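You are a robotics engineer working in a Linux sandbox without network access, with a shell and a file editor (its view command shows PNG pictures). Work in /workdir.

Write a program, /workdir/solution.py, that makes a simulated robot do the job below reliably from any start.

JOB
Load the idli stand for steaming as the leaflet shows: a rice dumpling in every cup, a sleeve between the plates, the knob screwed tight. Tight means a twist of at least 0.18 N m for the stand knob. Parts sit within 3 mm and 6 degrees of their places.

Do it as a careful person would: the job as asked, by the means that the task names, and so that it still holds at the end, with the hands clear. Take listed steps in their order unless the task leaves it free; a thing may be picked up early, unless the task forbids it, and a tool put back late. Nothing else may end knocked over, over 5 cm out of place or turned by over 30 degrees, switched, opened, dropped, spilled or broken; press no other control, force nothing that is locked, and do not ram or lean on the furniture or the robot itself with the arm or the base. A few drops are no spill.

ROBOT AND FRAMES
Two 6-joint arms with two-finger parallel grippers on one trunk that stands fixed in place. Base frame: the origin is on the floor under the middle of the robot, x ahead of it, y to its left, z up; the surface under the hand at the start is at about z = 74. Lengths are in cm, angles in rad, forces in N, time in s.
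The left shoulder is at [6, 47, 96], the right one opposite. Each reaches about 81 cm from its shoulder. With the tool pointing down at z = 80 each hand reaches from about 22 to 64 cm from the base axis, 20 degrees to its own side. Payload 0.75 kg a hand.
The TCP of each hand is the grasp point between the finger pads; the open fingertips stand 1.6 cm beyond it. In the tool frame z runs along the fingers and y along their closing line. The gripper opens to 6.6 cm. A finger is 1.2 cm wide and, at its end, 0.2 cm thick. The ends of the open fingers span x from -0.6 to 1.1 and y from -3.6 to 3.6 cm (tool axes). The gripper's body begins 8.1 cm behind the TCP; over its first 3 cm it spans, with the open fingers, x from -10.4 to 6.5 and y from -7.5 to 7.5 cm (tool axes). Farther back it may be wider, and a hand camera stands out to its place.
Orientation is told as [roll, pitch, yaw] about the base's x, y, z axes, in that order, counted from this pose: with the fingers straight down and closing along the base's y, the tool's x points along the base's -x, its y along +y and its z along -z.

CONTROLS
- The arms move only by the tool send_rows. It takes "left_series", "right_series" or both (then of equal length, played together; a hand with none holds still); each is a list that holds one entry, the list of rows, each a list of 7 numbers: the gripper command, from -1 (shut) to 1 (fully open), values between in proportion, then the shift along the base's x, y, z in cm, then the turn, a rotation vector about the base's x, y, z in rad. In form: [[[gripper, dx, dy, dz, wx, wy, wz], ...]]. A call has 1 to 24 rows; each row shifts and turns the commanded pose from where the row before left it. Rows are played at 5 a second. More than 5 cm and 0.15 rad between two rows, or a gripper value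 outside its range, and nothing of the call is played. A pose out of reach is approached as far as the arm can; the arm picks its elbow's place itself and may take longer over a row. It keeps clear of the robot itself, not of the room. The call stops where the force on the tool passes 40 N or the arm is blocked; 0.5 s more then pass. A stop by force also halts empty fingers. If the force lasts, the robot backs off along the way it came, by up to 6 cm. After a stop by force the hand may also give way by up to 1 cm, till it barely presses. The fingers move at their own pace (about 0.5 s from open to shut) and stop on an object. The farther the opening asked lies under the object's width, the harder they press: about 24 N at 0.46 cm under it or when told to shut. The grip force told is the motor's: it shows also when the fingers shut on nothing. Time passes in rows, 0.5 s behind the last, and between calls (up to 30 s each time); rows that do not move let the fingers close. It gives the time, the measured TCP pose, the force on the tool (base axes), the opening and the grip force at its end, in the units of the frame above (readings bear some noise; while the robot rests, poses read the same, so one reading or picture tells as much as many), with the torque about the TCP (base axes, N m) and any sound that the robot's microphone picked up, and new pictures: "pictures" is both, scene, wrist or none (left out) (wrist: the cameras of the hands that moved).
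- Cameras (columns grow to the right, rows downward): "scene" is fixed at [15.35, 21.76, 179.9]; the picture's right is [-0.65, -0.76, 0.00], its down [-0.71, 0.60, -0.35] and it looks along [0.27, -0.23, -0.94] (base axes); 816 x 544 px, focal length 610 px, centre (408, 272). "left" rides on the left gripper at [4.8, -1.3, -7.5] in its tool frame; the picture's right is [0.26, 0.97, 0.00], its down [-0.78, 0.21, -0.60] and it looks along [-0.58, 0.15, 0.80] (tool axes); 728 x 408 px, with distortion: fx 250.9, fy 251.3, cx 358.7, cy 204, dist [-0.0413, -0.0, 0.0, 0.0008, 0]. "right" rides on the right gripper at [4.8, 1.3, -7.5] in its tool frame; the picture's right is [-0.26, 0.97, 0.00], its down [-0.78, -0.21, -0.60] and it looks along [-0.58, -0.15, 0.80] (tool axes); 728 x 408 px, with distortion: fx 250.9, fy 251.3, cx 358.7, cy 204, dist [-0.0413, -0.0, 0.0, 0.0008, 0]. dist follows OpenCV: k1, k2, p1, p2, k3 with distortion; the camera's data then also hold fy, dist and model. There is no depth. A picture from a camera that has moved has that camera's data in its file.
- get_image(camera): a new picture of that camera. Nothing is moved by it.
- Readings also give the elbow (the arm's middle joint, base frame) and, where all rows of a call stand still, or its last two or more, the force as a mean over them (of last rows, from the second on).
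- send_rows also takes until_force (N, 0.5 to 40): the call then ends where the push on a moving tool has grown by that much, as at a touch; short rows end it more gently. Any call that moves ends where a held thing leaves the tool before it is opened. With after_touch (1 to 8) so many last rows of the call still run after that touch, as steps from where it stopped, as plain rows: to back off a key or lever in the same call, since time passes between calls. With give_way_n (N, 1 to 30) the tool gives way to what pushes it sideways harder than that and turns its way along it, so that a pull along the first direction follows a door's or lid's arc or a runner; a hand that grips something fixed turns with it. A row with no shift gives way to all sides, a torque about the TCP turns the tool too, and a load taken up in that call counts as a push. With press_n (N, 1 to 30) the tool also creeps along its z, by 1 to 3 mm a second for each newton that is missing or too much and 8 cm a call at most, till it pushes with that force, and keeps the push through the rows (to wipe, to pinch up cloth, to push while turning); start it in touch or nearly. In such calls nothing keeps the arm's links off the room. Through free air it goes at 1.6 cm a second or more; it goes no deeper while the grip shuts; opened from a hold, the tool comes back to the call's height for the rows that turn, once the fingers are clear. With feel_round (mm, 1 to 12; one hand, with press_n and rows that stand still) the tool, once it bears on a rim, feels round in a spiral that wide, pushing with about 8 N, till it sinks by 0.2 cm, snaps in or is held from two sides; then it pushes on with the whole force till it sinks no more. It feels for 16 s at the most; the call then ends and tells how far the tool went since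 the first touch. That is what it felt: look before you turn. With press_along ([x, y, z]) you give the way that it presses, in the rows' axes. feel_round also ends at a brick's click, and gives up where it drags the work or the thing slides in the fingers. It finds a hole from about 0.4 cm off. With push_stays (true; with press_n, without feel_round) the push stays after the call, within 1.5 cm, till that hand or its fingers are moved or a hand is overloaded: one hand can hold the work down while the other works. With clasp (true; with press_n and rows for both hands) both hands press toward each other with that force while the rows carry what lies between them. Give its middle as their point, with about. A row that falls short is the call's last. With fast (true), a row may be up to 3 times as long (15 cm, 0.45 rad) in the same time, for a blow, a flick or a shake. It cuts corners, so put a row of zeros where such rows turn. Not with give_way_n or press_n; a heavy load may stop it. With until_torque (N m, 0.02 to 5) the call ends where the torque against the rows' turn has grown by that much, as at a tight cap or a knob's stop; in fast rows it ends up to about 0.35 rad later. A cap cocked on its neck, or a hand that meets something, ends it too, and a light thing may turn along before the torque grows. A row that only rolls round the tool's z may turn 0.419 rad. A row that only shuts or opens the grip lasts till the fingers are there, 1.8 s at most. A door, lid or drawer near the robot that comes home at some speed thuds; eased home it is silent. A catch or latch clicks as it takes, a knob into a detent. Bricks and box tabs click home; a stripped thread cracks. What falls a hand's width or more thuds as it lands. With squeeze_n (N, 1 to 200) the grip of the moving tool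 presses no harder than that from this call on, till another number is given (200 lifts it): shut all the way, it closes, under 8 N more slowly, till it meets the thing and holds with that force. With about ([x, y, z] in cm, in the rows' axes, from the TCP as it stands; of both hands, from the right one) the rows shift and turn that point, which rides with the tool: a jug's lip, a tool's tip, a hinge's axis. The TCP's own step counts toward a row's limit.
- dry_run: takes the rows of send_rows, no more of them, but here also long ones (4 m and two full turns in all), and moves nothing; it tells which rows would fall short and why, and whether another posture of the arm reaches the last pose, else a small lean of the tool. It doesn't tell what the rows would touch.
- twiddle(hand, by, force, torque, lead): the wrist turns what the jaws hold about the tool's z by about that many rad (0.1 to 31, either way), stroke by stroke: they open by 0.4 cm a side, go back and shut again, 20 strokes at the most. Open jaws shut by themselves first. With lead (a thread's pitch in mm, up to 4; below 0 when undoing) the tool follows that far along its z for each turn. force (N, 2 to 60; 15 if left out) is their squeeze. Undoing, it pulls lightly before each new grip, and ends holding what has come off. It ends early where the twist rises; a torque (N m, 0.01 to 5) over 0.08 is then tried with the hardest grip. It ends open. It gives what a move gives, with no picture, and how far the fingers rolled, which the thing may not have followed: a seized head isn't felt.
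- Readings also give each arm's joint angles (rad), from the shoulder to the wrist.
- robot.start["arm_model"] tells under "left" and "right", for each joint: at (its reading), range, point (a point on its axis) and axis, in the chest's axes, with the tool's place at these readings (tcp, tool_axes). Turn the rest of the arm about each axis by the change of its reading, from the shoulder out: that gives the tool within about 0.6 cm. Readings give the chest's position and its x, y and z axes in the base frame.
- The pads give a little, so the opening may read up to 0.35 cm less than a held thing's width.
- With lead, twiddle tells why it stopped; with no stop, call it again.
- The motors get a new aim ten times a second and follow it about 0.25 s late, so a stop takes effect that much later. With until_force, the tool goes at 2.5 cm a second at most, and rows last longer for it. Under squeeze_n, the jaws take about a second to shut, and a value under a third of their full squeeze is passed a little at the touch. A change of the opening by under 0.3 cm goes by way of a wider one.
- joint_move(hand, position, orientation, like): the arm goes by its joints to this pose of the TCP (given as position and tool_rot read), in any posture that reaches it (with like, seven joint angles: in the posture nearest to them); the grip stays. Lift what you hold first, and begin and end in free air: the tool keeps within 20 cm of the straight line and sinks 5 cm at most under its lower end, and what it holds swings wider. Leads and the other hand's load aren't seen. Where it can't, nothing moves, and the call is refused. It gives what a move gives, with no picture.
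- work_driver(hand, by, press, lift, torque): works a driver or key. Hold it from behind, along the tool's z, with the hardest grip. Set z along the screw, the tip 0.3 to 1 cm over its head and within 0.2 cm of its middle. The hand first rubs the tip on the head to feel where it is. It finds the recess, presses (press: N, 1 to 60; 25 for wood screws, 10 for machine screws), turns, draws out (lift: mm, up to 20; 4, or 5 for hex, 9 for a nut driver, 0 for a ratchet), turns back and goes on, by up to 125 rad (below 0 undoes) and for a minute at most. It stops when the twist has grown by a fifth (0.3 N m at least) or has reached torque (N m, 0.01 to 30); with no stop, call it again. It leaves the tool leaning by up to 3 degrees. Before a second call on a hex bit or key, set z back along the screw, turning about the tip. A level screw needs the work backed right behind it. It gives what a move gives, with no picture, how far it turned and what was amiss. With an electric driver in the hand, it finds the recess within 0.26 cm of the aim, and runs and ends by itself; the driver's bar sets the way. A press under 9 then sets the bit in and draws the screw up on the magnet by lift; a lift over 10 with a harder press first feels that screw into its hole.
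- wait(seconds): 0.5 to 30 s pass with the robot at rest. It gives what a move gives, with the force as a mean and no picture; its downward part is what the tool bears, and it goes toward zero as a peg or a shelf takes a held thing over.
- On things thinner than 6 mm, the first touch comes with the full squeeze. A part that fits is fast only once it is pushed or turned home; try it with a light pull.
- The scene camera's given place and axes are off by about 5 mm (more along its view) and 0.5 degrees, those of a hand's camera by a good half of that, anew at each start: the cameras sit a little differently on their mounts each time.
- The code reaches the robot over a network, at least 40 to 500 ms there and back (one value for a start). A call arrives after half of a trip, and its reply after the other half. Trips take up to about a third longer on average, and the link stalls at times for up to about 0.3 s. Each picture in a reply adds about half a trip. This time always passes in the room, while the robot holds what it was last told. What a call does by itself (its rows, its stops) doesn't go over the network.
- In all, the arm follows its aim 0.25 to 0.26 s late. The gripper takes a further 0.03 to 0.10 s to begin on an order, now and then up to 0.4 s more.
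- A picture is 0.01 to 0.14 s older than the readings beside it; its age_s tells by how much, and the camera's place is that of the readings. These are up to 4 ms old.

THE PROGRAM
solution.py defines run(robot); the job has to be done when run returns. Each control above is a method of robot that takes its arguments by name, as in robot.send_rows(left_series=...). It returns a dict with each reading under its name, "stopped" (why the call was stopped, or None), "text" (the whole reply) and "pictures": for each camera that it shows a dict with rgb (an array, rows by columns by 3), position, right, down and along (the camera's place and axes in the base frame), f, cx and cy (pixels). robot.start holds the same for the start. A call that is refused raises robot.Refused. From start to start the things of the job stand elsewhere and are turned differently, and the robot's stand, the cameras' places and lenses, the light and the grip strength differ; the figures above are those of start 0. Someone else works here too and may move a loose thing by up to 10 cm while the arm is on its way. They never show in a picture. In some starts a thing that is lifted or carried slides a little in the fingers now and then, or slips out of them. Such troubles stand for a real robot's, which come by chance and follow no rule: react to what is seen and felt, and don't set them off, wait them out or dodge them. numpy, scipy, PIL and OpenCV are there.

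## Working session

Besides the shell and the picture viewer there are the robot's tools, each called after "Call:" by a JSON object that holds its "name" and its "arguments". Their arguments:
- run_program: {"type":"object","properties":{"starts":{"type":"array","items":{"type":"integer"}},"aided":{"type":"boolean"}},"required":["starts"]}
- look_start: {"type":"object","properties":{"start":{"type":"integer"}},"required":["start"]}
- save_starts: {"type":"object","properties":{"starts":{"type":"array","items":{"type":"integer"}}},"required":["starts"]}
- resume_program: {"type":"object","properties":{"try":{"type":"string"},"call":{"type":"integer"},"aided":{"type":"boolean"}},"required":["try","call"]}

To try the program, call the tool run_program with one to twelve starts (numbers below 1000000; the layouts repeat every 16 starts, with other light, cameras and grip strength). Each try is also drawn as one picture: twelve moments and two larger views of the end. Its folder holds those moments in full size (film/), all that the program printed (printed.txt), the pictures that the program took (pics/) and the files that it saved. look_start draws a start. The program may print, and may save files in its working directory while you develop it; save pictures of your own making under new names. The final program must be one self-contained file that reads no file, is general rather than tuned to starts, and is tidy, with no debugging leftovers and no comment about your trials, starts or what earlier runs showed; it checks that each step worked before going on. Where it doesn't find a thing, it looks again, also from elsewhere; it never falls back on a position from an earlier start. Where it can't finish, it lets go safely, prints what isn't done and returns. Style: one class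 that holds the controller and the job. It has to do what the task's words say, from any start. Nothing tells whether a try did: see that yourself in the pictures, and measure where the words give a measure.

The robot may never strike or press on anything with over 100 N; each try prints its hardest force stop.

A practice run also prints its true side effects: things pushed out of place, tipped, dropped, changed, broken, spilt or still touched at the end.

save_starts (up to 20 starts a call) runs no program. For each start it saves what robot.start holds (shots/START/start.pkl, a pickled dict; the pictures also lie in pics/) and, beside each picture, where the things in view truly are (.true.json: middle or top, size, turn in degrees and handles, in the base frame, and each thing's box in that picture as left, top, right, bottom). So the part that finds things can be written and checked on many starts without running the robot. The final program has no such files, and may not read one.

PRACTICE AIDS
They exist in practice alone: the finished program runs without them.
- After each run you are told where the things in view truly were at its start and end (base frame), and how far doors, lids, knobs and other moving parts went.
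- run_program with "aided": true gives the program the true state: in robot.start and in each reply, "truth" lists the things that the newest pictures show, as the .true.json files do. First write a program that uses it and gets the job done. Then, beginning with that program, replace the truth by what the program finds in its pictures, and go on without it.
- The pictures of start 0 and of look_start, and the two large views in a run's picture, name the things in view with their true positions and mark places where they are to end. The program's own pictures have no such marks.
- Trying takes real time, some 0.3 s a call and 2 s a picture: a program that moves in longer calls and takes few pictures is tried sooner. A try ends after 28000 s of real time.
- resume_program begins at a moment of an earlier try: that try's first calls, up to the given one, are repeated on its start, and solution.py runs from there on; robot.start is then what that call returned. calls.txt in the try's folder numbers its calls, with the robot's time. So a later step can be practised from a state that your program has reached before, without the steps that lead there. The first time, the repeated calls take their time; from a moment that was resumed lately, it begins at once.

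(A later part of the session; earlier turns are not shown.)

View /workdir/dev/leaf.png

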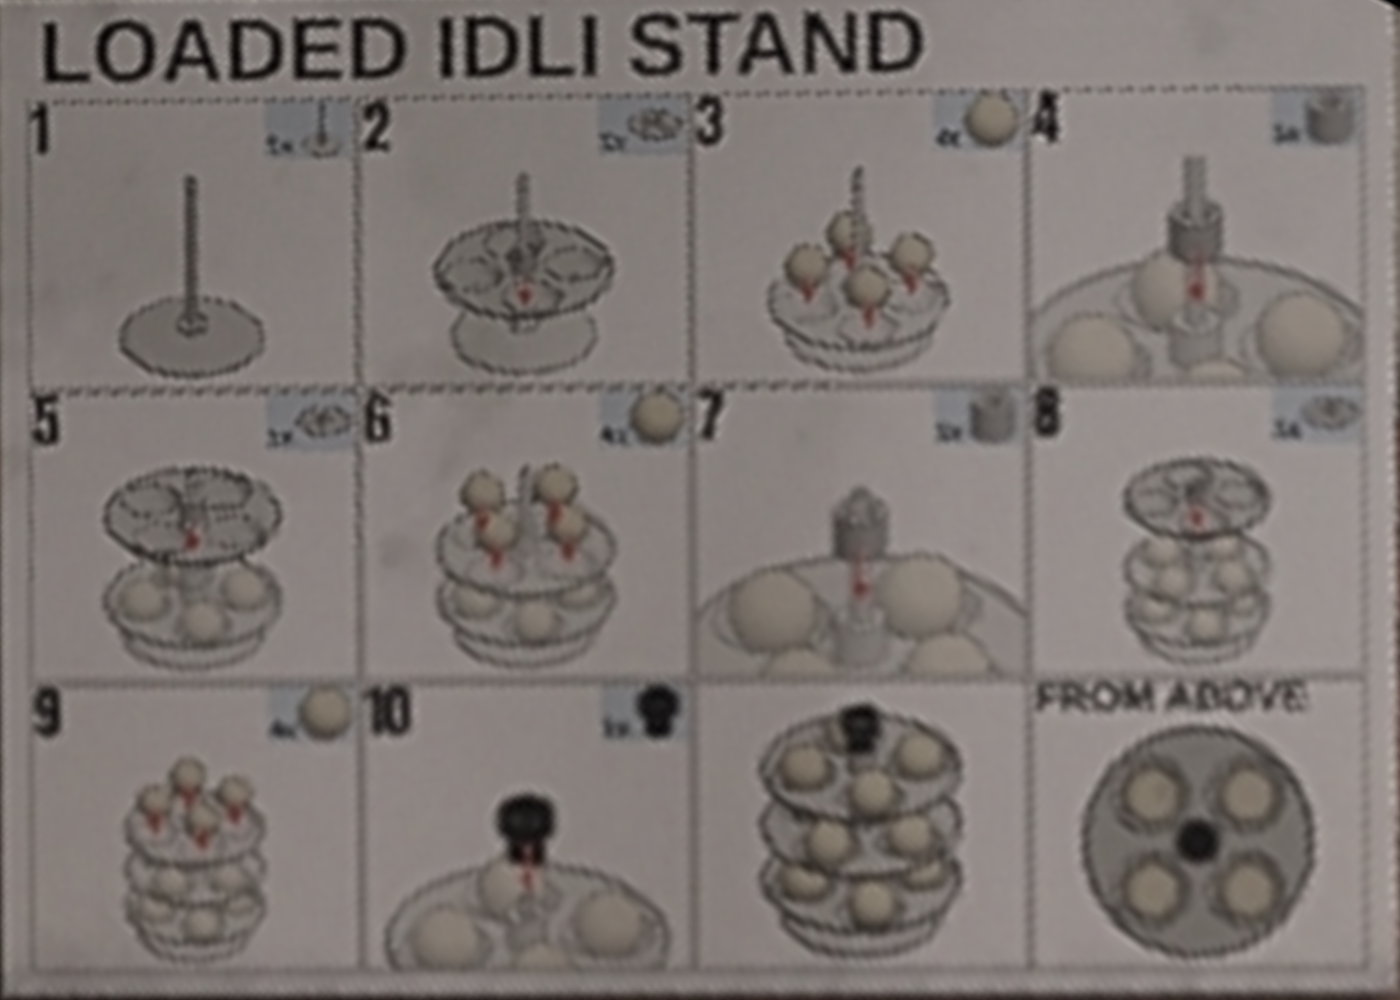

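View /workdir/dev/m0.png

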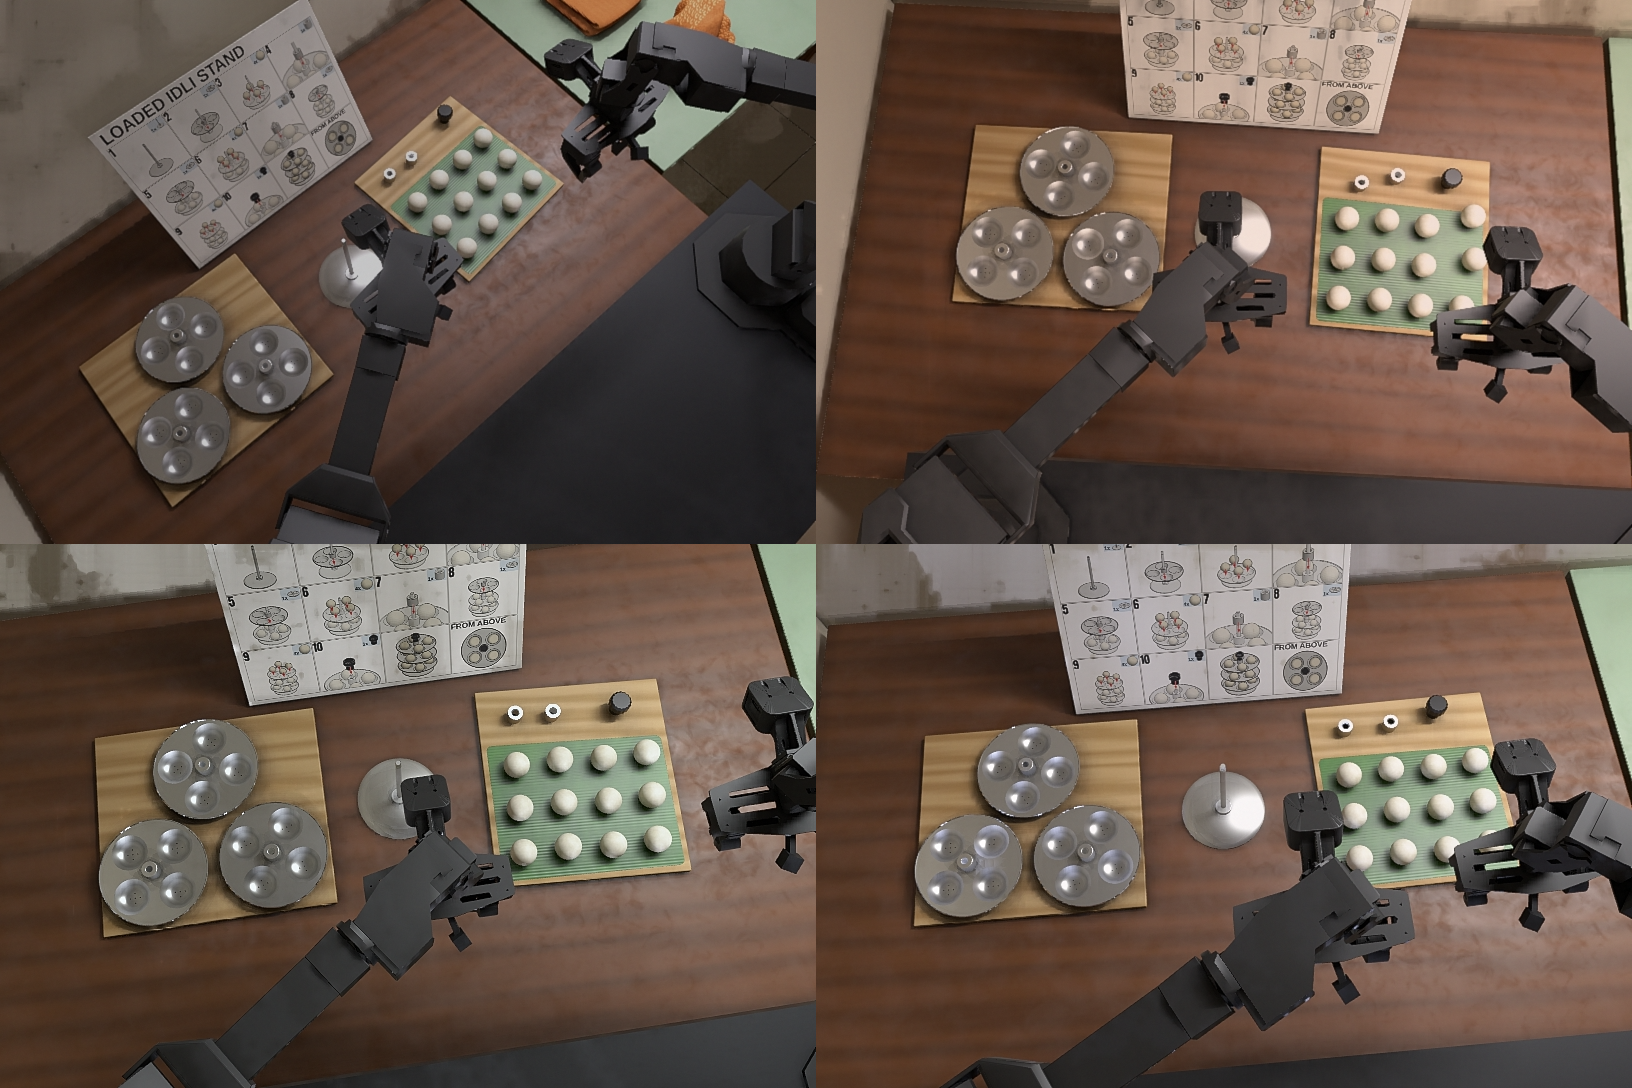

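View /workdir/dev/m1.png

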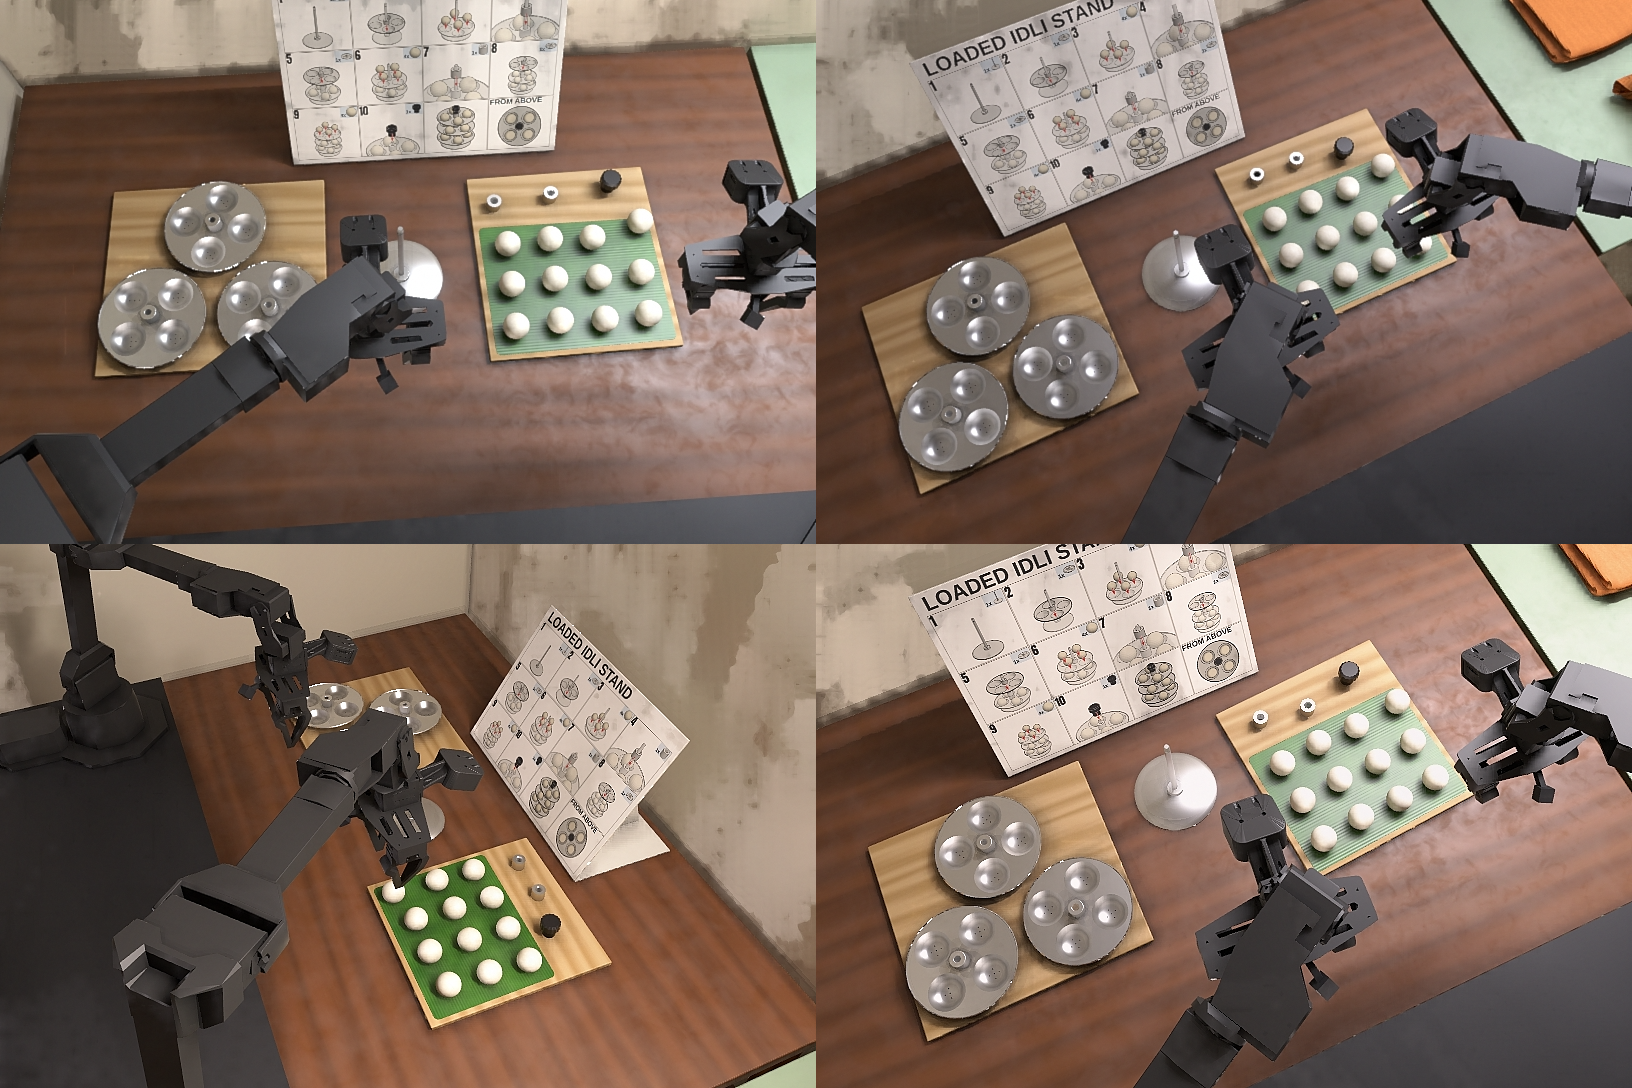

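View /workdir/dev/m2.png

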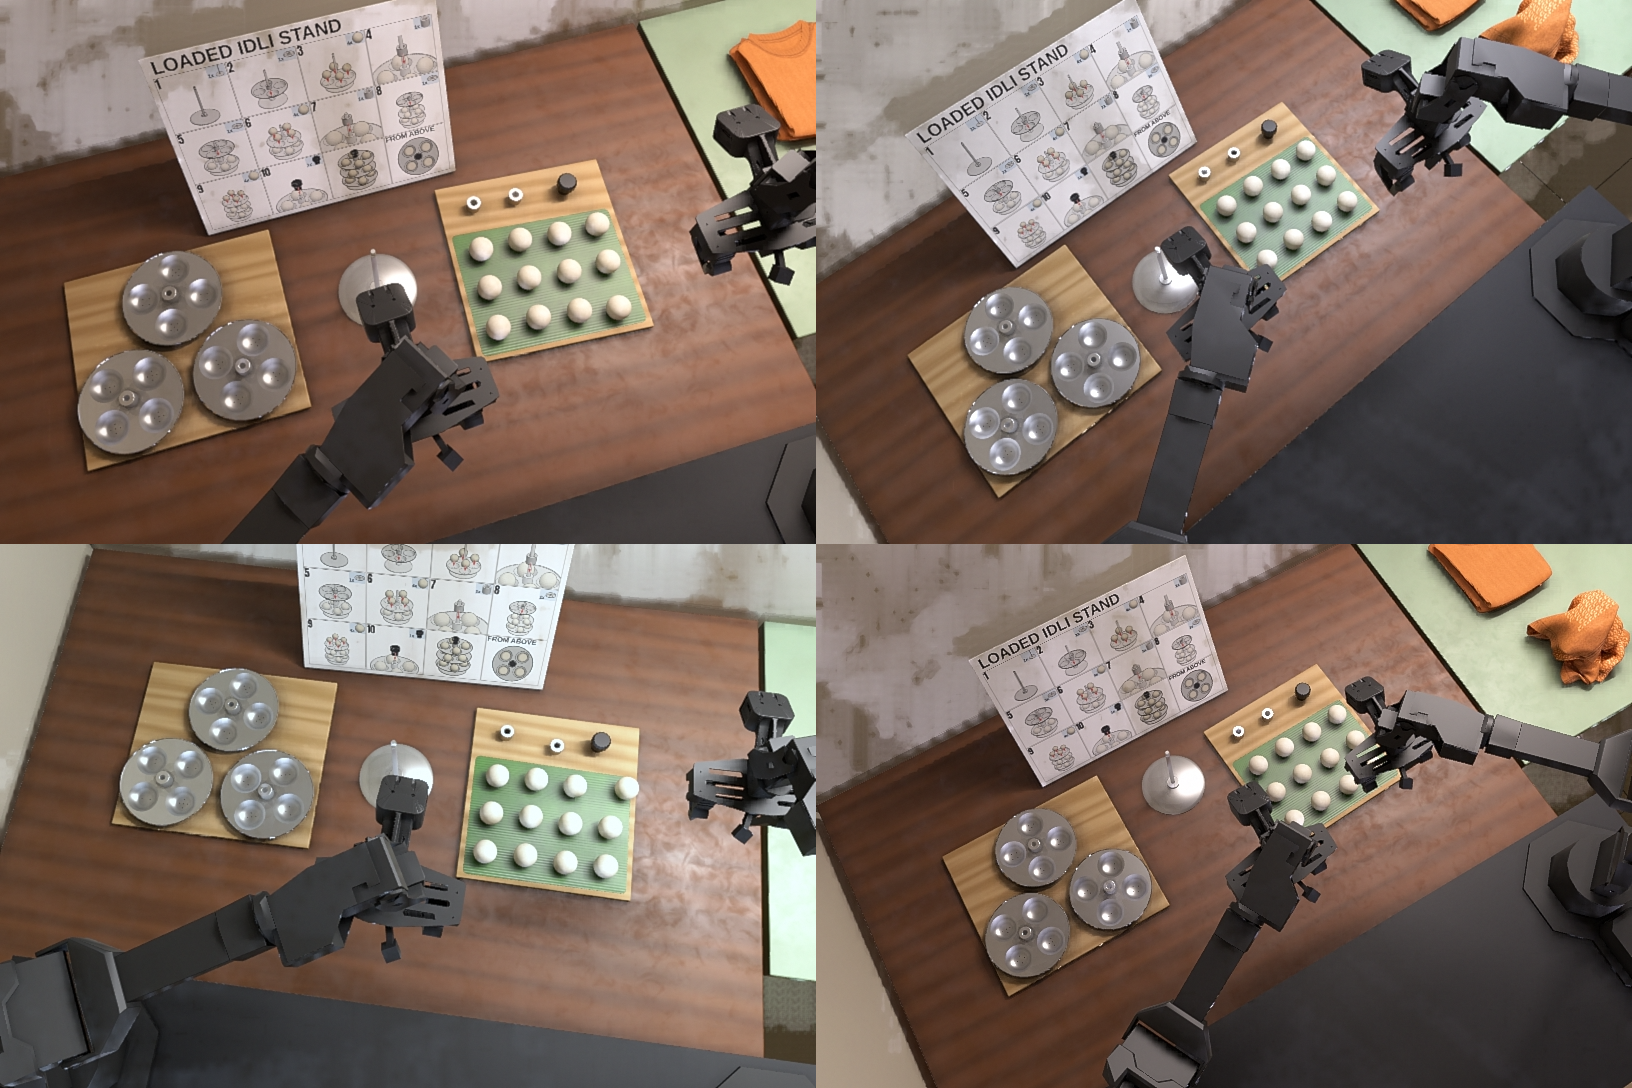

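View /workdir/dev/m3.png

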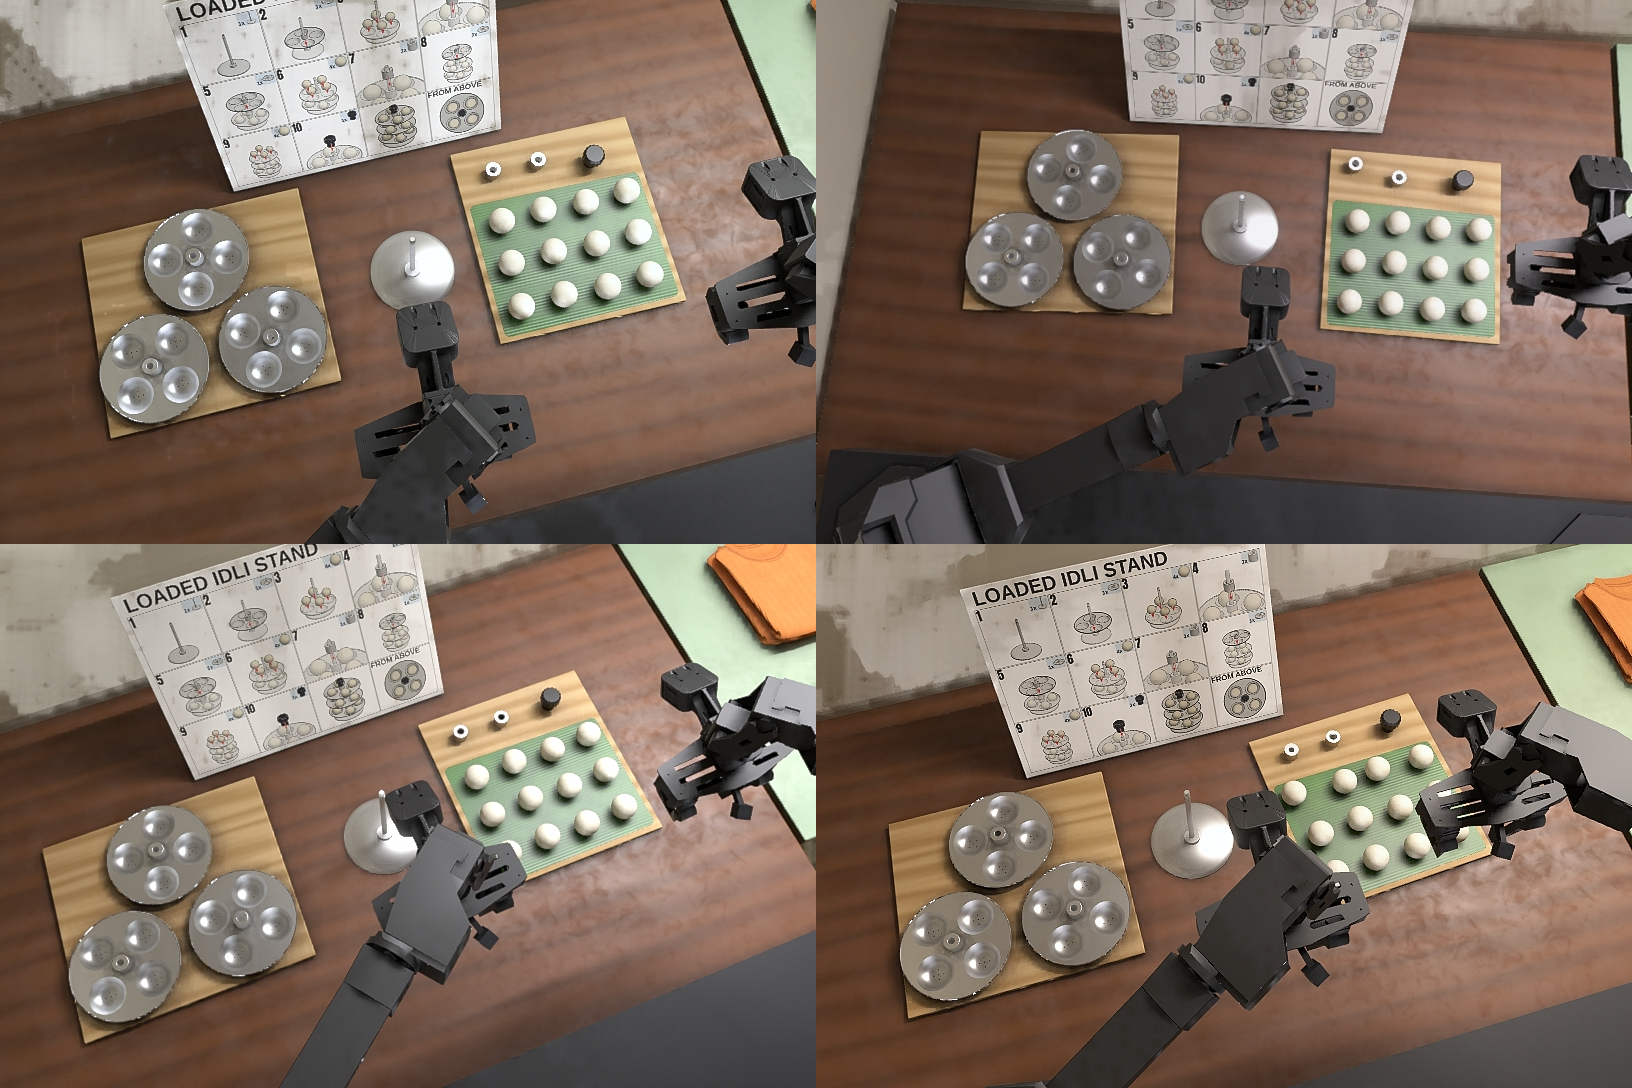

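```bash
cd /workdir && python3 -c "
import pickle, numpy as np
np.set_printoptions(precision=2,suppress=True,linewidth=200)
for s in range(16):
    d=pickle.load(open(f'shots/{s}/start.pkl','rb'))
    p=d['pictures']
    print(s,d['left_position'],d['left_tool_rot'],d['right_position'],d['chest position'],d['arm_model']['left']['point'][1],p['scene']['position'],p['scene']['f'],p['scene']['rgb'].shape,p['left']['f'],p['left']['cx'],p['left']['cy'],p['left']['dist'],p['right']['f'], d['left_grip_width'])
import cv2,scipy; print(cv2.__version__,scipy.__version__,np.__version__)
"; python3 -c "import matplotlib" ; python3 -c "import torch"; python3 -c "import sklearn"; which gcc
```

```text
0 [35.12, 4.66, 98.84] [0.012, 0.007, 0.0] [32.61, -26.23, 107.75] [0.0, -0.01, 95.99] [6.0, 47.0, 0.0] [ 15.35  21.76 179.9 ] 610.4 (544, 816, 3) 250.9 358.7 204.0 [-0.04 -0.    0.    0.    0.  ] 250.9 6.61
1 [37.97, 17.4, 97.79] [0.007, 0.009, 0.0] [33.52, -11.41, 103.22] [-0.01, 0.02, 96.0] [6.0, 47.0, 0.0] [ 25.34  16.88 182.39] 689.8 (544, 816, 3) 250.9 358.7 204.0 [-0.04 -0.    0.    0.    0.  ] 250.9 6.59
2 [35.07, 4.46, 95.5] [0.012, 0.009, -0.004] [37.25, -28.13, 104.37] [0.02, 0.0, 96.0] [6.0, 47.0, 0.0] [ 24.23   9.79 180.8 ] 747.3 (544, 816, 3) 250.9 358.7 204.0 [-0.04 -0.    0.    0.    0.  ] 250.9 6.59
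3 [27.54, 9.21, 107.28] [0.011, 0.005, -0.002] [32.9, -13.01, 102.38] [-0.01, 0.01, 95.99] [6.0, 47.0, 0.0] [ 15.47  17.98 179.38] 747.3 (544, 816, 3) 250.9 358.7 204.0 [-0.04 -0.    0.    0.    0.  ] 250.9 6.62
4 [33.7, 10.83, 98.02] [0.01, 0.005, 0.0] [37.21, -29.48, 98.31] [-0.01, -0.0, 96.01] [6.0, 47.0, 0.0] [  9.23   8.16 176.39] 747.3 (544, 816, 3) 250.9 358.7 204.0 [-0.04 -0.    0.    0.    0.  ] 250.9 6.61
5 [32.44, 14.33, 103.21] [0.011, 0.007, 0.0] [39.26, -14.32, 95.58] [-0.0, -0.01, 96.01] [6.0, 47.0, 0.0] [ 18.76  24.3  180.14] 723.9 (544, 816, 3) 250.9 358.7 204.0 [-0.04 -0.    0.    0.    0.  ] 250.9 6.61
6 [33.0, 12.86, 101.25] [0.01, 0.009, 0.0] [37.06, -19.39, 102.6] [-0.01, -0.0, 95.99] [6.0, 47.0, 0.0] [ 15.99 -77.4  173.08] 747.3 (544, 816, 3) 250.9 358.7 204.0 [-0.04 -0.    0.    0.    0.  ] 250.9 6.61
7 [28.38, 6.11, 107.59] [0.012, 0.005, -0.002] [36.44, -26.8, 98.73] [0.01, -0.0, 96.01] [6.0, 47.0, 0.0] [ 19.92  14.4  179.93] 747.2 (544, 816, 3) 250.9 358.7 204.0 [-0.04 -0.    0.    0.    0.  ] 250.9 6.61
8 [28.66, 4.31, 105.98] [0.012, 0.009, -0.002] [36.56, -33.67, 108.57] [0.01, -0.01, 96.0] [6.0, 47.0, 0.0] [ 17.41   8.79 180.36] 714.3 (544, 816, 3) 250.9 358.7 204.0 [-0.04 -0.    0.    0.    0.  ] 250.9 6.64
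9 [34.41, 8.45, 99.32] [0.012, 0.007, 0.0] [34.69, -23.43, 106.31] [-0.02, 0.01, 95.99] [6.0, 47.0, 0.0] [ 20.04  19.95 178.64] 601.8 (544, 816, 3) 250.9 358.7 204.0 [-0.04 -0.    0.    0.    0.  ] 250.9 6.58
10 [28.31, 6.34, 106.85] [0.012, 0.007, 0.0] [47.06, -33.98, 97.82] [0.01, -0.01, 95.99] [6.0, 47.0, 0.0] [ 18.55   2.23 180.09] 665.1 (544, 816, 3) 250.9 358.7 204.0 [-0.04 -0.    0.    0.    0.  ] 250.9 6.59
11 [28.83, 3.62, 106.95] [0.014, 0.007, 0.0] [36.22, -20.9, 101.07] [0.0, -0.01, 96.0] [6.0, 47.0, 0.0] [ 10.66  21.98 212.08] 747.3 (544, 816, 3) 250.9 358.7 204.0 [-0.04 -0.    0.    0.    0.  ] 250.9 6.62
12 [27.99, 7.69, 107.38] [0.011, 0.007, 0.0] [33.02, -25.75, 108.79] [-0.01, -0.0, 95.99] [6.0, 47.0, 0.0] [ 26.81  10.26 181.11] 747.3 (544, 816, 3) 250.9 358.7 204.0 [-0.04 -0.    0.    0.    0.  ] 250.9 6.59
13 [28.87, 2.67, 103.53] [0.012, 0.005, -0.002] [41.29, -28.83, 106.37] [-0.0, 0.01, 96.0] [6.0, 47.0, 0.0] [ 26.06   5.26 181.11] 680.9 (544, 816, 3) 250.9 358.7 204.0 [-0.04 -0.    0.    0.    0.  ] 250.9 6.61
14 [33.46, 11.55, 99.7] [0.009, 0.009, -0.002] [35.95, -21.28, 98.82] [-0.01, 0.0, 96.01] [6.0, 47.0, 0.0] [ 16.36  23.21 179.57] 734.1 (544, 816, 3) 250.9 358.7 204.0 [-0.04 -0.    0.    0.    0.  ] 250.9 6.63
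15 [28.81, 3.28, 104.32] [0.014, 0.005, -0.002] [36.26, -20.83, 100.97] [-0.01, -0.02, 96.01] [6.0, 47.0, 0.0] [ 11.99  13.36 176.96] 740.4 (544, 816, 3) 250.9 358.7 204.0 [-0.04 -0.    0.    0.    0.  ] 250.9 6.61
4.12.0 1.16.1 2.3.5Traceback (most recent call last):
  File "<string>", line 1, in <module>
    import matplotlib
ModuleNotFoundError: No module named 'matplotlib'
Traceback (most recent call last):
  File "<string>", line 1, in <module>
    import torch
ModuleNotFoundError: No module named 'torch'
Traceback (most recent call last):
  File "<string>", line 1, in <module>
    import sklearn
ModuleNotFoundError: No module named 'sklearn'
which: no gcc in (/usr/local/sbin:/usr/local/bin:/usr/sbin:/usr/bin:/sbin:/bin)
```

```bash
cd /workdir && cat > dev/base.py <<'EOF'
import numpy as np, cv2, pickle, math, time
from scipy.spatial.transform import Rotation as Rot
np.set_printoptions(precision=3,suppress=True,linewidth=200)
R0=np.diag([-1.,1,-1])
SH={'left':np.array([6,47,96.]),'right':np.array([6,-47,96.])}
def rpy2R(r): return Rot.from_euler('xyz',r).as_matrix()@R0
def toolR(yaw,tilt): return Rot.from_euler('z',yaw).as_matrix()@Rot.from_euler('y',-tilt).as_matrix()@R0
def azim(h,p): return math.atan2(p[1]-SH[h][1],p[0]-SH[h][0])
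class X:
    def __init__(s,robot):
        s.r=robot; s.last=robot.start; s.log=[('start',None,robot.start)]
        s.g={'left':1.,'right':1.}
        s.cmd={h:s.pose(h) for h in s.g}
    def pose(s,h): return np.array(s.last[h+'_position']),rpy2R(s.last[h+'_tool_rot'])
    def call(s,name,tag='',**k):
        o=getattr(s.r,name)(**k)
        s.log.append((name+':'+tag,k,o))
        if 'left_position' in o: s.last=o
        if o.get('stopped'): print('STOP',tag,o['stopped'])
        return o
    def go(s,h,p,R=None,g=None,step=3.,rstep=.12,tag='',hold=0,**k):
        p0,Ra=s.cmd[h]; p=np.array(p,float)
        if R is None: R=Ra
        if g is not None: s.g[h]=g
        d=p-p0; w=Rot.from_matrix(R@Ra.T).as_rotvec()
        n=max(1,int(np.ceil(max(np.linalg.norm(d)/step,np.linalg.norm(w)/rstep))))
        rows=[[s.g[h],*(d/n),*(w/n)]]*n+[[s.g[h],0,0,0,0,0,0]]*hold
        while rows:
            o=s.call('send_rows',tag,**{h+'_series':[[list(map(float,r)) for r in rows[:24]]]},**k); rows=rows[24:]
        s.cmd[h]=(p,R)
        pm,Rm=s.pose(h)
        print(tag,h,'t',o['time'],'cmd',p,'err',pm-p,'rot',np.degrees(Rot.from_matrix(Rm@R.T).as_rotvec()),'F',o[h+'_ft_force'],'w',o[h+'_grip_width'])
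        return o
    def pic(s,c,tag=''):
        o=s.call('get_image',tag,camera=c); return o['pictures'][c]
    def save(s): pickle.dump(s.log,open('log.pkl','wb'))
EOF
cat > dev/e1.py <<'EOF'
def run(robot):
    x=X(robot); D=math.radians
    try:
        L,R='left','right'
        o=x.go(L,x.cmd[L][0],tag='zero'); print(o['text']); print(o.keys())
        x.go(L,x.cmd[L][0],tag='zero')
        x.go(L,x.cmd[L][0],tag='zero')
        # leaflet
        x.go(L,[58,8,99],toolR(D(0),D(35)),tag='leaf'); o=x.call('get_image',camera=L); print(o.keys(), o['text'])
        x.go(L,[50,20,99],toolR(D(-30),D(20)),tag='mid')
        p=[48.5,25.5,90]; x.go(L,p,toolR(azim(L,p),0),tag='plate'); x.pic(L)
        p=[48.5,25.5,82]; x.go(L,p,toolR(azim(L,p),0),tag='plate'); x.pic(L)
        p=[48.5,25.5,82]; x.go(L,p,toolR(azim(L,p),D(35)),tag='plate'); x.pic(L)
        p=[40,20,90]; x.go(L,p,toolR(azim(L,p),D(45)),tag='mid');
        p=[39,14,78.5]; x.go(L,p,toolR(D(30),D(45)),tag='plateside'); x.pic(L)
        p=[44,12,86]; x.go(L,p,toolR(azim(L,p),D(45)),tag='stand'); x.pic(L)
        p=[49,7.5,92]; x.go(L,p,toolR(azim(L,p),D(45)),tag='stand'); x.pic(L)
        p=[63.8,-14.6,90]; x.go(R,p,toolR(azim(R,p),D(35)),tag='sleeve'); x.pic(R)
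        p=[63.8,-14.6,80]; x.go(R,p,toolR(azim(R,p),D(30)),tag='sleeve'); x.pic(R)
        p=[63.8,-28,81]; x.go(R,p,toolR(azim(R,p),D(30)),tag='knob'); x.pic(R)
        p=[44,-28.1,84]; x.go(R,p,toolR(azim(R,p),D(0)),tag='dump'); x.pic(R)
        # look at the other gripper
        x.go(L,[36,14,95],toolR(D(-10),D(0)),tag='show')
        x.go(L,[32,12,90],toolR(D(0),D(0)),tag='show')
        x.go(R,[32,-15,97],toolR(D(60),D(50)),tag='obs')
        x.go(R,[32,-5,98],toolR(D(90),D(54)),tag='obs'); x.pic(R); x.pic('scene')
        x.go(L,[32,12,90],toolR(D(0),D(0)),g=-.3,tag='show'); x.pic(R)
        x.go(L,[32,12,90],toolR(D(-90),D(0)),tag='show'); x.pic(R)
        # small steps
        for d in [[0.1,0,0]]*6+[[-0.1,0,0]]*8+[[0,0,0.1]]*8+[[0,0,-0.1]]*12:
            x.go(L,x.cmd[L][0]+d,tag='small')
    finally: x.save()
EOF
cat dev/base.py dev/e1.py > solution.py
```

```text
(no output)
```

Call:
{"name": "run_program", "arguments": {"starts": [0], "aided": true}}

```text
start 0: the program ran to its end; ended at 75 s after 71 calls; force stops 0; side effects: none; picture: runs/002_start0/film.png
truly, at the start (base frame, cm): idli stand middle [52.9, 3.6, 82.2], turned 20.0 degrees; idli plate middle [48.5, 42.5, 76.5], turned 90.0 degrees; rice dumpling middle [42.7, -15.4, 76.6], turned 96.0 degrees; rice dumpling middle [43.6, -21.7, 76.6], turned 146.0 degrees; rice dumpling middle [44.0, -28.1, 76.6], turned -164.0 degrees; rice dumpling middle [44.9, -34.5, 76.6], turned -114.0 degrees; spacer sleeve middle [63.8, -14.6, 75.8], turned 96.0 degrees; idli plate middle [48.5, 25.5, 76.5], turned 107.0 degrees; rice dumpling middle [49.1, -15.0, 76.6], turned 116.0 degrees; rice dumpling middle [50.1, -21.4, 76.6], turned 166.0 degrees; rice dumpling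 middle [50.5, -27.8, 76.6], turned -144.0 degrees; rice dumpling middle [51.4, -34.1, 76.6], turned -94.0 degrees; spacer sleeve middle [64.0, -20.4, 75.8], turned 64.0 degrees; idli plate middle [62.7, 34.0, 76.5], turned 124.0 degrees; rice dumpling middle [55.6, -14.7, 76.6], turned 136.0 degrees; rice dumpling middle [56.6, -21.0, 76.6], turned -174.0 degrees
truly, at the end (base frame, cm): idli stand middle [52.9, 3.6, 82.2], turned 20.0 degrees; idli plate middle [48.5, 42.5, 76.5], turned 90.0 degrees; rice dumpling middle [42.7, -15.4, 76.6], turned 96.0 degrees; rice dumpling middle [43.6, -21.7, 76.6], turned 146.0 degrees; rice dumpling middle [44.0, -28.1, 76.6], turned -164.0 degrees; rice dumpling middle [44.9, -34.5, 76.6], turned -114.0 degrees; spacer sleeve middle [63.8, -14.6, 75.8], turned 96.0 degrees; idli plate middle [48.5, 25.5, 76.5], turned 107.0 degrees; rice dumpling middle [49.1, -15.0, 76.6], turned 116.0 degrees; rice dumpling middle [50.1, -21.4, 76.6], turned 166.0 degrees; rice dumpling middle [50.5, -27.8, 76.6], turned -144.0 degrees; rice dumpling middle [51.4, -34.1, 76.6], turned -94.0 degrees; spacer sleeve middle [61.5, -33.5, 75.8], turned 74.0 degrees; idli plate middle [62.7, 34.0, 76.5], turned 124.0 degrees; rice dumpling middle [55.6, -14.7, 76.6], turned 136.0 degrees; rice dumpling middle [56.6, -21.0, 76.6], turned -174.0 degrees
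2] w 2.3
small left t 57.0 cmd [31.8 12.  90. ] err [ 7.98 -1.87 -8.7 ] rot [-43.346  15.201 -30.794] F [2.3, -1.5, 0.3] w 2.3
small left t 57.9 cmd [31.8 12.  90.1] err [ 7.88 -1.86 -8.83] rot [-43.356  15.384 -30.773] F [2.2, -2.3, -0.5] w 2.3
small left t 58.8 cmd [31.8 12.  90.2] err [ 7.86 -1.86 -8.94] rot [-43.356  15.384 -30.773] F [1.7, -1.9, -0.6] w 2.3
small left t 59.7 cmd [31.8 12.  90.3] err [ 7.84 -1.85 -9.04] rot [-43.342  15.437 -30.795] F [1.7, -1.9, -0.3] w 2.3
small left t 60.5 cmd [31.8 12.  90.4] err [ 7.83 -1.83 -9.16] rot [-43.353  15.392 -30.687] F [2.8, -2.0, -0.7] w 2.3
small left t 61.5 cmd [31.8 12.  90.5] err [ 7.82 -1.82 -9.26] rot [-43.336  15.454 -30.623] F [1.6, -2.0, -1.3] w 2.3
small left t 62.4 cmd [31.8 12.  90.6] err [ 7.81 -1.82 -9.35] rot [-43.302  15.577 -30.496] F [2.1, -0.5, -1.4] w 2.3
small left t 63.3 cmd [31.8 12.  90.7] err [ 7.79 -1.79 -9.45] rot [-43.279  15.661 -30.487] F [1.5, -1.6, -1.8] w 2.3
small left t 64.2 cmd [31.8 12.  90.8] err [ 7.78 -1.79 -9.53] rot [-43.277  15.669 -30.401] F [2.1, -0.6, -1.8] w 2.3
small left t 65.0 cmd [31.8 12.  90.7] err [ 7.77 -1.78 -9.42] rot [-43.248  15.776 -30.445] F [0.6, -0.4, -1.9] w 2.3
small left t 65.9 cmd [31.8 12.  90.6] err [ 7.77 -1.79 -9.3 ] rot [-43.248  15.776 -30.445] F [0.8, -0.8, -0.9] w 2.3
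small left t 66.8 cmd [31.8 12.  90.5] err [ 7.74 -1.8  -9.18] rot [-43.277  15.669 -30.401] F [0.6, -0.9, -0.4] w 2.3
small left t 67.7 cmd [31.8 12.  90.4] err [ 7.74 -1.8  -9.07] rot [-43.282  15.653 -30.572] F [2.7, -0.8, -0.1] w 2.3
small left t 68.6 cmd [31.8 12.  90.3] err [ 7.73 -1.8  -8.97] rot [-43.282  15.653 -30.572] F [0.4, 0.6, -0.7] w 2.3
small left t 69.5 cmd [31.8 12.  90.2] err [ 7.73 -1.8  -8.87] rot [-43.29   15.622 -30.604] F [0.2, -0.9, 0.0] w 2.3
small left t 70.3 cmd [31.8 12.  90.1] err [ 7.74 -1.81 -8.77] rot [-43.307  15.56  -30.668] F [0.6, -0.6, 0.3] w 2.3
small left t 71.2 cmd [31.8 12.  90. ] err [ 7.76 -1.82 -8.67] rot [-43.268  15.484 -30.734] F [-0.4, 0.1, 0.7] w 2.3
small left t 72.1 cmd [31.8 12.  89.9] err [ 7.79 -1.83 -8.59] rot [-43.368  15.345 -30.891] F [1.3, -0.7, 0.1] w 2.3
small left t 73.0 cmd [31.8 12.  89.8] err [ 7.81 -1.85 -8.47] rot [-43.385  15.283 -30.954] F [-0.3, -0.4, 0.5] w 2.3
small left t 73.9 cmd [31.8 12.  89.7] err [ 7.81 -1.85 -8.38] rot [-43.385  15.283 -30.954] F [1.2, -0.3, 0.3] w 2.3
small left t 74.8 cmd [31.8 12.  89.6] err [ 7.86 -1.89 -8.3 ] rot [-43.474  14.971 -31.046] F [0.9, -1.5, 0.3] w 2.3
```

```bash
cd /workdir && ls runs/002_start0 runs/002_start0/pics | head -80 | tr '\n' ' '; head -62 runs/002_start0/printed.txt | cut -c1-330
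```

```text
runs/002_start0: calls.txt film film.png log.pkl pics printed.txt solution.py  runs/002_start0/pics: 000_left.json 000_left.png 000_right.json 000_right.png 000_scene.json 000_scene.png 006_left.json 006_left.png 009_left.json 009_left.png 012_left.json 012_left.png 014_left.json 014_left.png 018_left.json 018_left.png 020_left.json 020_left.png 022_left.json 022_left.png 025_right.json 025_right.png 027_right.json 027_right.png 029_right.json 029_right.png 032_right.json 032_right.png 038_right.json 038_right.png 039_scene.json 039_scene.png 041_right.json 041_right.png 044_right.json 044_right.png zero left t 0.9 cmd [35.12  4.66 98.84] err [0. 0. 0.] rot [0. 0. 0.] F [1.0, -0.8, 0.1] w 6.61
time: 0.9
left_position: [35.12, 4.66, 98.84]
left_tool_rot: [0.012, 0.007, 0.0]
left_ft_force: [1.0, -0.8, 0.1]
left_mean force: [0.33, -0.51, 0.18]
left_torque: [0.04, 0.01, -0.02]
left_grip_width: 6.61
left_finger_force: 0.1
left_joint angles: [0.969, 0.593, 0.0, 0.935, 0.0, 1.627, 0.967]
left_elbow: [18.29, 29.2, 117.5]
right_position: [32.6, -26.21, 107.74]
right_tool_rot: [-0.005, 0.007, 0.002]
right_ft_force: [-0.1, -0.1, 0.5]
right_mean force: [-0.16, 0.32, 0.16]
right_torque: [-0.09, 0.01, 0.01]
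right_grip_width: 6.62
right_finger_force: 0.1
right_joint angles: [0.663, -0.066, 0.0, 1.59, 0.0, 1.627, 0.661]
right_elbow: [9.04, -44.5, 126.24]
left joints allow a turn about the tool's z of: [4.014, -2.094]
chest position: [0.0, -0.01, 95.99]
chest axes: [[1.0, 0.0, 0.0], [0.0, 1.0, 0.0], [0.0, 0.0, 1.0]]
dict_keys(['stopped', 'text', 'time', 'left_position', 'left_tool_rot', 'left_ft_force', 'left_mean force', 'left_torque', 'left_grip_width', 'left_finger_force', 'left_joint angles', 'left_elbow', 'right_position', 'right_tool_rot', 'right_ft_force', 'right_mean force', 'right_torque', 'right_grip_width', 'right_finger_force', 
zero left t 1.9 cmd [35.12  4.66 98.84] err [0. 0. 0.] rot [0. 0. 0.] F [0.1, -0.2, 0.6] w 6.61
zero left t 2.8 cmd [35.12  4.66 98.84] err [0.01 0.   0.  ] rot [0. 0. 0.] F [0.5, 0.1, -0.3] w 6.61
leaf left t 5.0 cmd [58.  8. 99.] err [-0.41  0.03  0.15] rot [-0.234  0.68  -0.449] F [-4.2, 4.1, -1.3] w 6.61
dict_keys(['stopped', 'text', 'taken', 'truth', 'pictures']) taken
mid left t 7.0 cmd [50. 20. 99.] err [ 0.3  -0.26 -1.02] rot [ 0.013  1.649 -0.078] F [4.0, -2.3, -0.5] w 6.61
plate left t 8.5 cmd [48.5 25.5 90. ] err [ 0.01 -0.14  1.06] rot [-1.565 -0.299 -0.106] F [-0.4, -0.7, 1.2] w 6.61
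plate left t 10.1 cmd [48.5 25.5 82. ] err [-0.09 -0.02  1.23] rot [-1.306  0.085 -0.158] F [0.0, 0.0, 1.6] w 6.61
plate left t 12.3 cmd [48.5 25.5 82. ] err [-0.57  0.12 -0.72] rot [ 0.104  2.19  -0.99 ] F [2.7, -2.1, -3.0] w 6.61
mid left t 14.4 cmd [40. 20. 90.] err [-0.06  0.15 -0.31] rot [ 0.569  1.701 -0.877] F [2.8, -2.8, -0.9] w 6.61
plateside left t 17.1 cmd [39.  14.  78.5] err [-0.15  0.4   0.79] rot [ 0.312 -0.39  -1.328] F [-1.1, 2.9, 1.1] w 6.61
stand left t 20.6 cmd [44. 12. 86.] err [-0.72  0.5  -1.29] rot [ 1.239  2.393 -0.425] F [0.0, -1.3, 0.3] w 6.61
stand left t 21.8 cmd [49.   7.5 92. ] err [-5.5   4.78 -6.99] rot [ 0.931  1.979 -0.98 ] F [-0.7, -0.5, -0.8] w 6.61
sleeve right t 25.4 cmd [ 63.8 -14.6  90. ] err [-0.69 -0.25 -0.65] rot [-0.005  1.366  0.287] F [-5.3, -3.1, 0.8] w 6.62
sleeve right t 27.3 cmd [ 63.8 -14.6  80. ] err [-0.55 -0.36 -0.5 ] rot [0.038 0.849 0.26 ] F [-3.9, -2.4, 0.8] w 6.62
knob right t 29.3 cmd [ 63.8 -28.   81. ] err [-0.81 -0.12 -2.44] rot [-0.222  2.257  0.701] F [4.4, 1.1, -1.3] w 6.61
dump right t 31.7 cmd [ 44.  -28.1  84. ] err [-0.14 -0.24 -1.24] rot [ 0.108  1.076 -0.322] F [3.2, 1.9, -1.7] w 6.62
show left t 32.8 cmd [36. 14. 95.] err [ 7.74 -1.85 -9.54] rot [-20.448 -39.054 -31.474] F [1.9, -1.2, -1.1] w 6.61
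show left t 34.4 cmd [32. 12. 90.] err [ 8.11 -2.06 -7.79] rot [-13.865 -43.853 -31.182] F [0.2, 0.9, 0.7] w 6.61
obs right t 37.1 cmd [ 32. -15.  97.] err [ 0.08  0.   -0.81] rot [-0.253  1.571  0.739] F [3.6, 3.2, -0.8] w 6.62
obs right t 38.8 cmd [32. -5. 98.] err [-0.09 -0.5  -0.24] rot [ 0.098  0.941 -0.007] F [-3.3, -1.9, -0.4] w 6.62
show left t 40.4 cmd [32. 12. 90.] err [ 8.06 -2.   -7.93] rot [-13.739 -43.584 -31.093] F [-0.8, 0.3, 1.1] w 2.3
show left t 44.4 cmd [32. 12. 90.] err [ 7.72 -1.95 -8.12] rot [-43.525  14.755 -30.418] F [-3.8, 1.8, 0.2] w 2.3
small left t 45.6 cmd [32.1 12.  90. ] err [ 7.73 -1.97 -8.1 ] rot [-43.543  14.714 -30.848] F [-4.2, 1.9, -0.3] w 2.3
small left t 46.5 cmd [32.2 12.  90. ] err [ 7.65 -1.98 -8.09] rot [-43.505  14.637 -30.914] F [-3.3, 1.0, 1.1] w 2.3
small left t 47.4 cmd [32.3 12.  90. ] err [ 7.67 -1.97 -8.09] rot [-43.513  14.62  -31.086] F [-3.4, 1.3, 0.5] w 2.3
small left t 48.2 cmd [32.4 12.  90. ] err [ 7.67 -2.01 -8.06] rot [-43.578  14.605 -31.115] F [-2.8, 2.2, 0.9] w 2.3
small left t 49.1 cmd [32.5 12.  90. ] err [ 7.67 -2.02 -8.15] rot [-43.578  14.605 -31.115] F [-4.0, 2.1, 0.5] w 2.3
small left t 50.0 cmd [32.6 12.  90. ] err [ 7.68 -2.04 -8.14] rot [-43.578  14.605 -31.115] F [-4.3, 0.7, 0.9] w 2.3
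small left t 50.8 cmd [32.5 12.  90. ] err [ 7.82 -2.02 -8.15] rot [-43.583  14.583 -31.06 ] F [-3.5, 2.5, 0.9] w 2.3
small left t 51.8 cmd [32.4 12.  90. ] err [ 7.93 -2.03 -8.15] rot [-43.578  14.605 -31.115] F [-1.4, 0.2, 0.2] w 2.3
small left t 52.6 cmd [32.3 12.  90. ] err [ 8.02 -2.02 -8.17] rot [-43.583  14.583 -31.06 ] F [1.3, -1.4, 0.2] w 2.3
small left t 53.5 cmd [32.2 12.  90. ] err [ 7.99 -1.92 -8.29] rot [-43.503  14.865 -31.001] F [1.9, -1.0, 0.4] w 2.3
small left t 54.4 cmd [32.1 12.  90. ] err [ 7.98 -1.87 -8.38] rot [-43.481  14.934 -30.851] F [1.6, -1.2, 0.1] w 2.3
small left t 55.3 cmd [32. 12. 90.] err [ 7.98 -1.85 -8.53] rot [-43.429  15.124 -30.887] F [2.2, -0.2, 0.2] w 2.3
small left t 56.2 cmd [31.9 12.  90. ] err [ 7.99 -1.86 -8.59] rot [-43.426  15.132 -30.801] F [2.3, -1.1, 0.2] w 2.3
small left t 57.0 cmd [31.8 12.  90. ] err [ 7.98 -1.87 -8.7 ] rot [-43.346  15.201 -30.794] F [2.3, -1.5, 0.3] w 2.3
small left t 57.9 cmd [31.8 12.  90.1] err [ 7.88 -1.86 -8.83] rot [-43.356  15.384 -30.773] F [2.2, -2.3, -0.5] w 2.3
small left t 58.8 cmd [31.8 12.  90.2] err [ 7.86 -1.86 -8.94] rot [-43.356  15.384 -30.773] F [1.7, -1.9, -0.6] w 2.3
```

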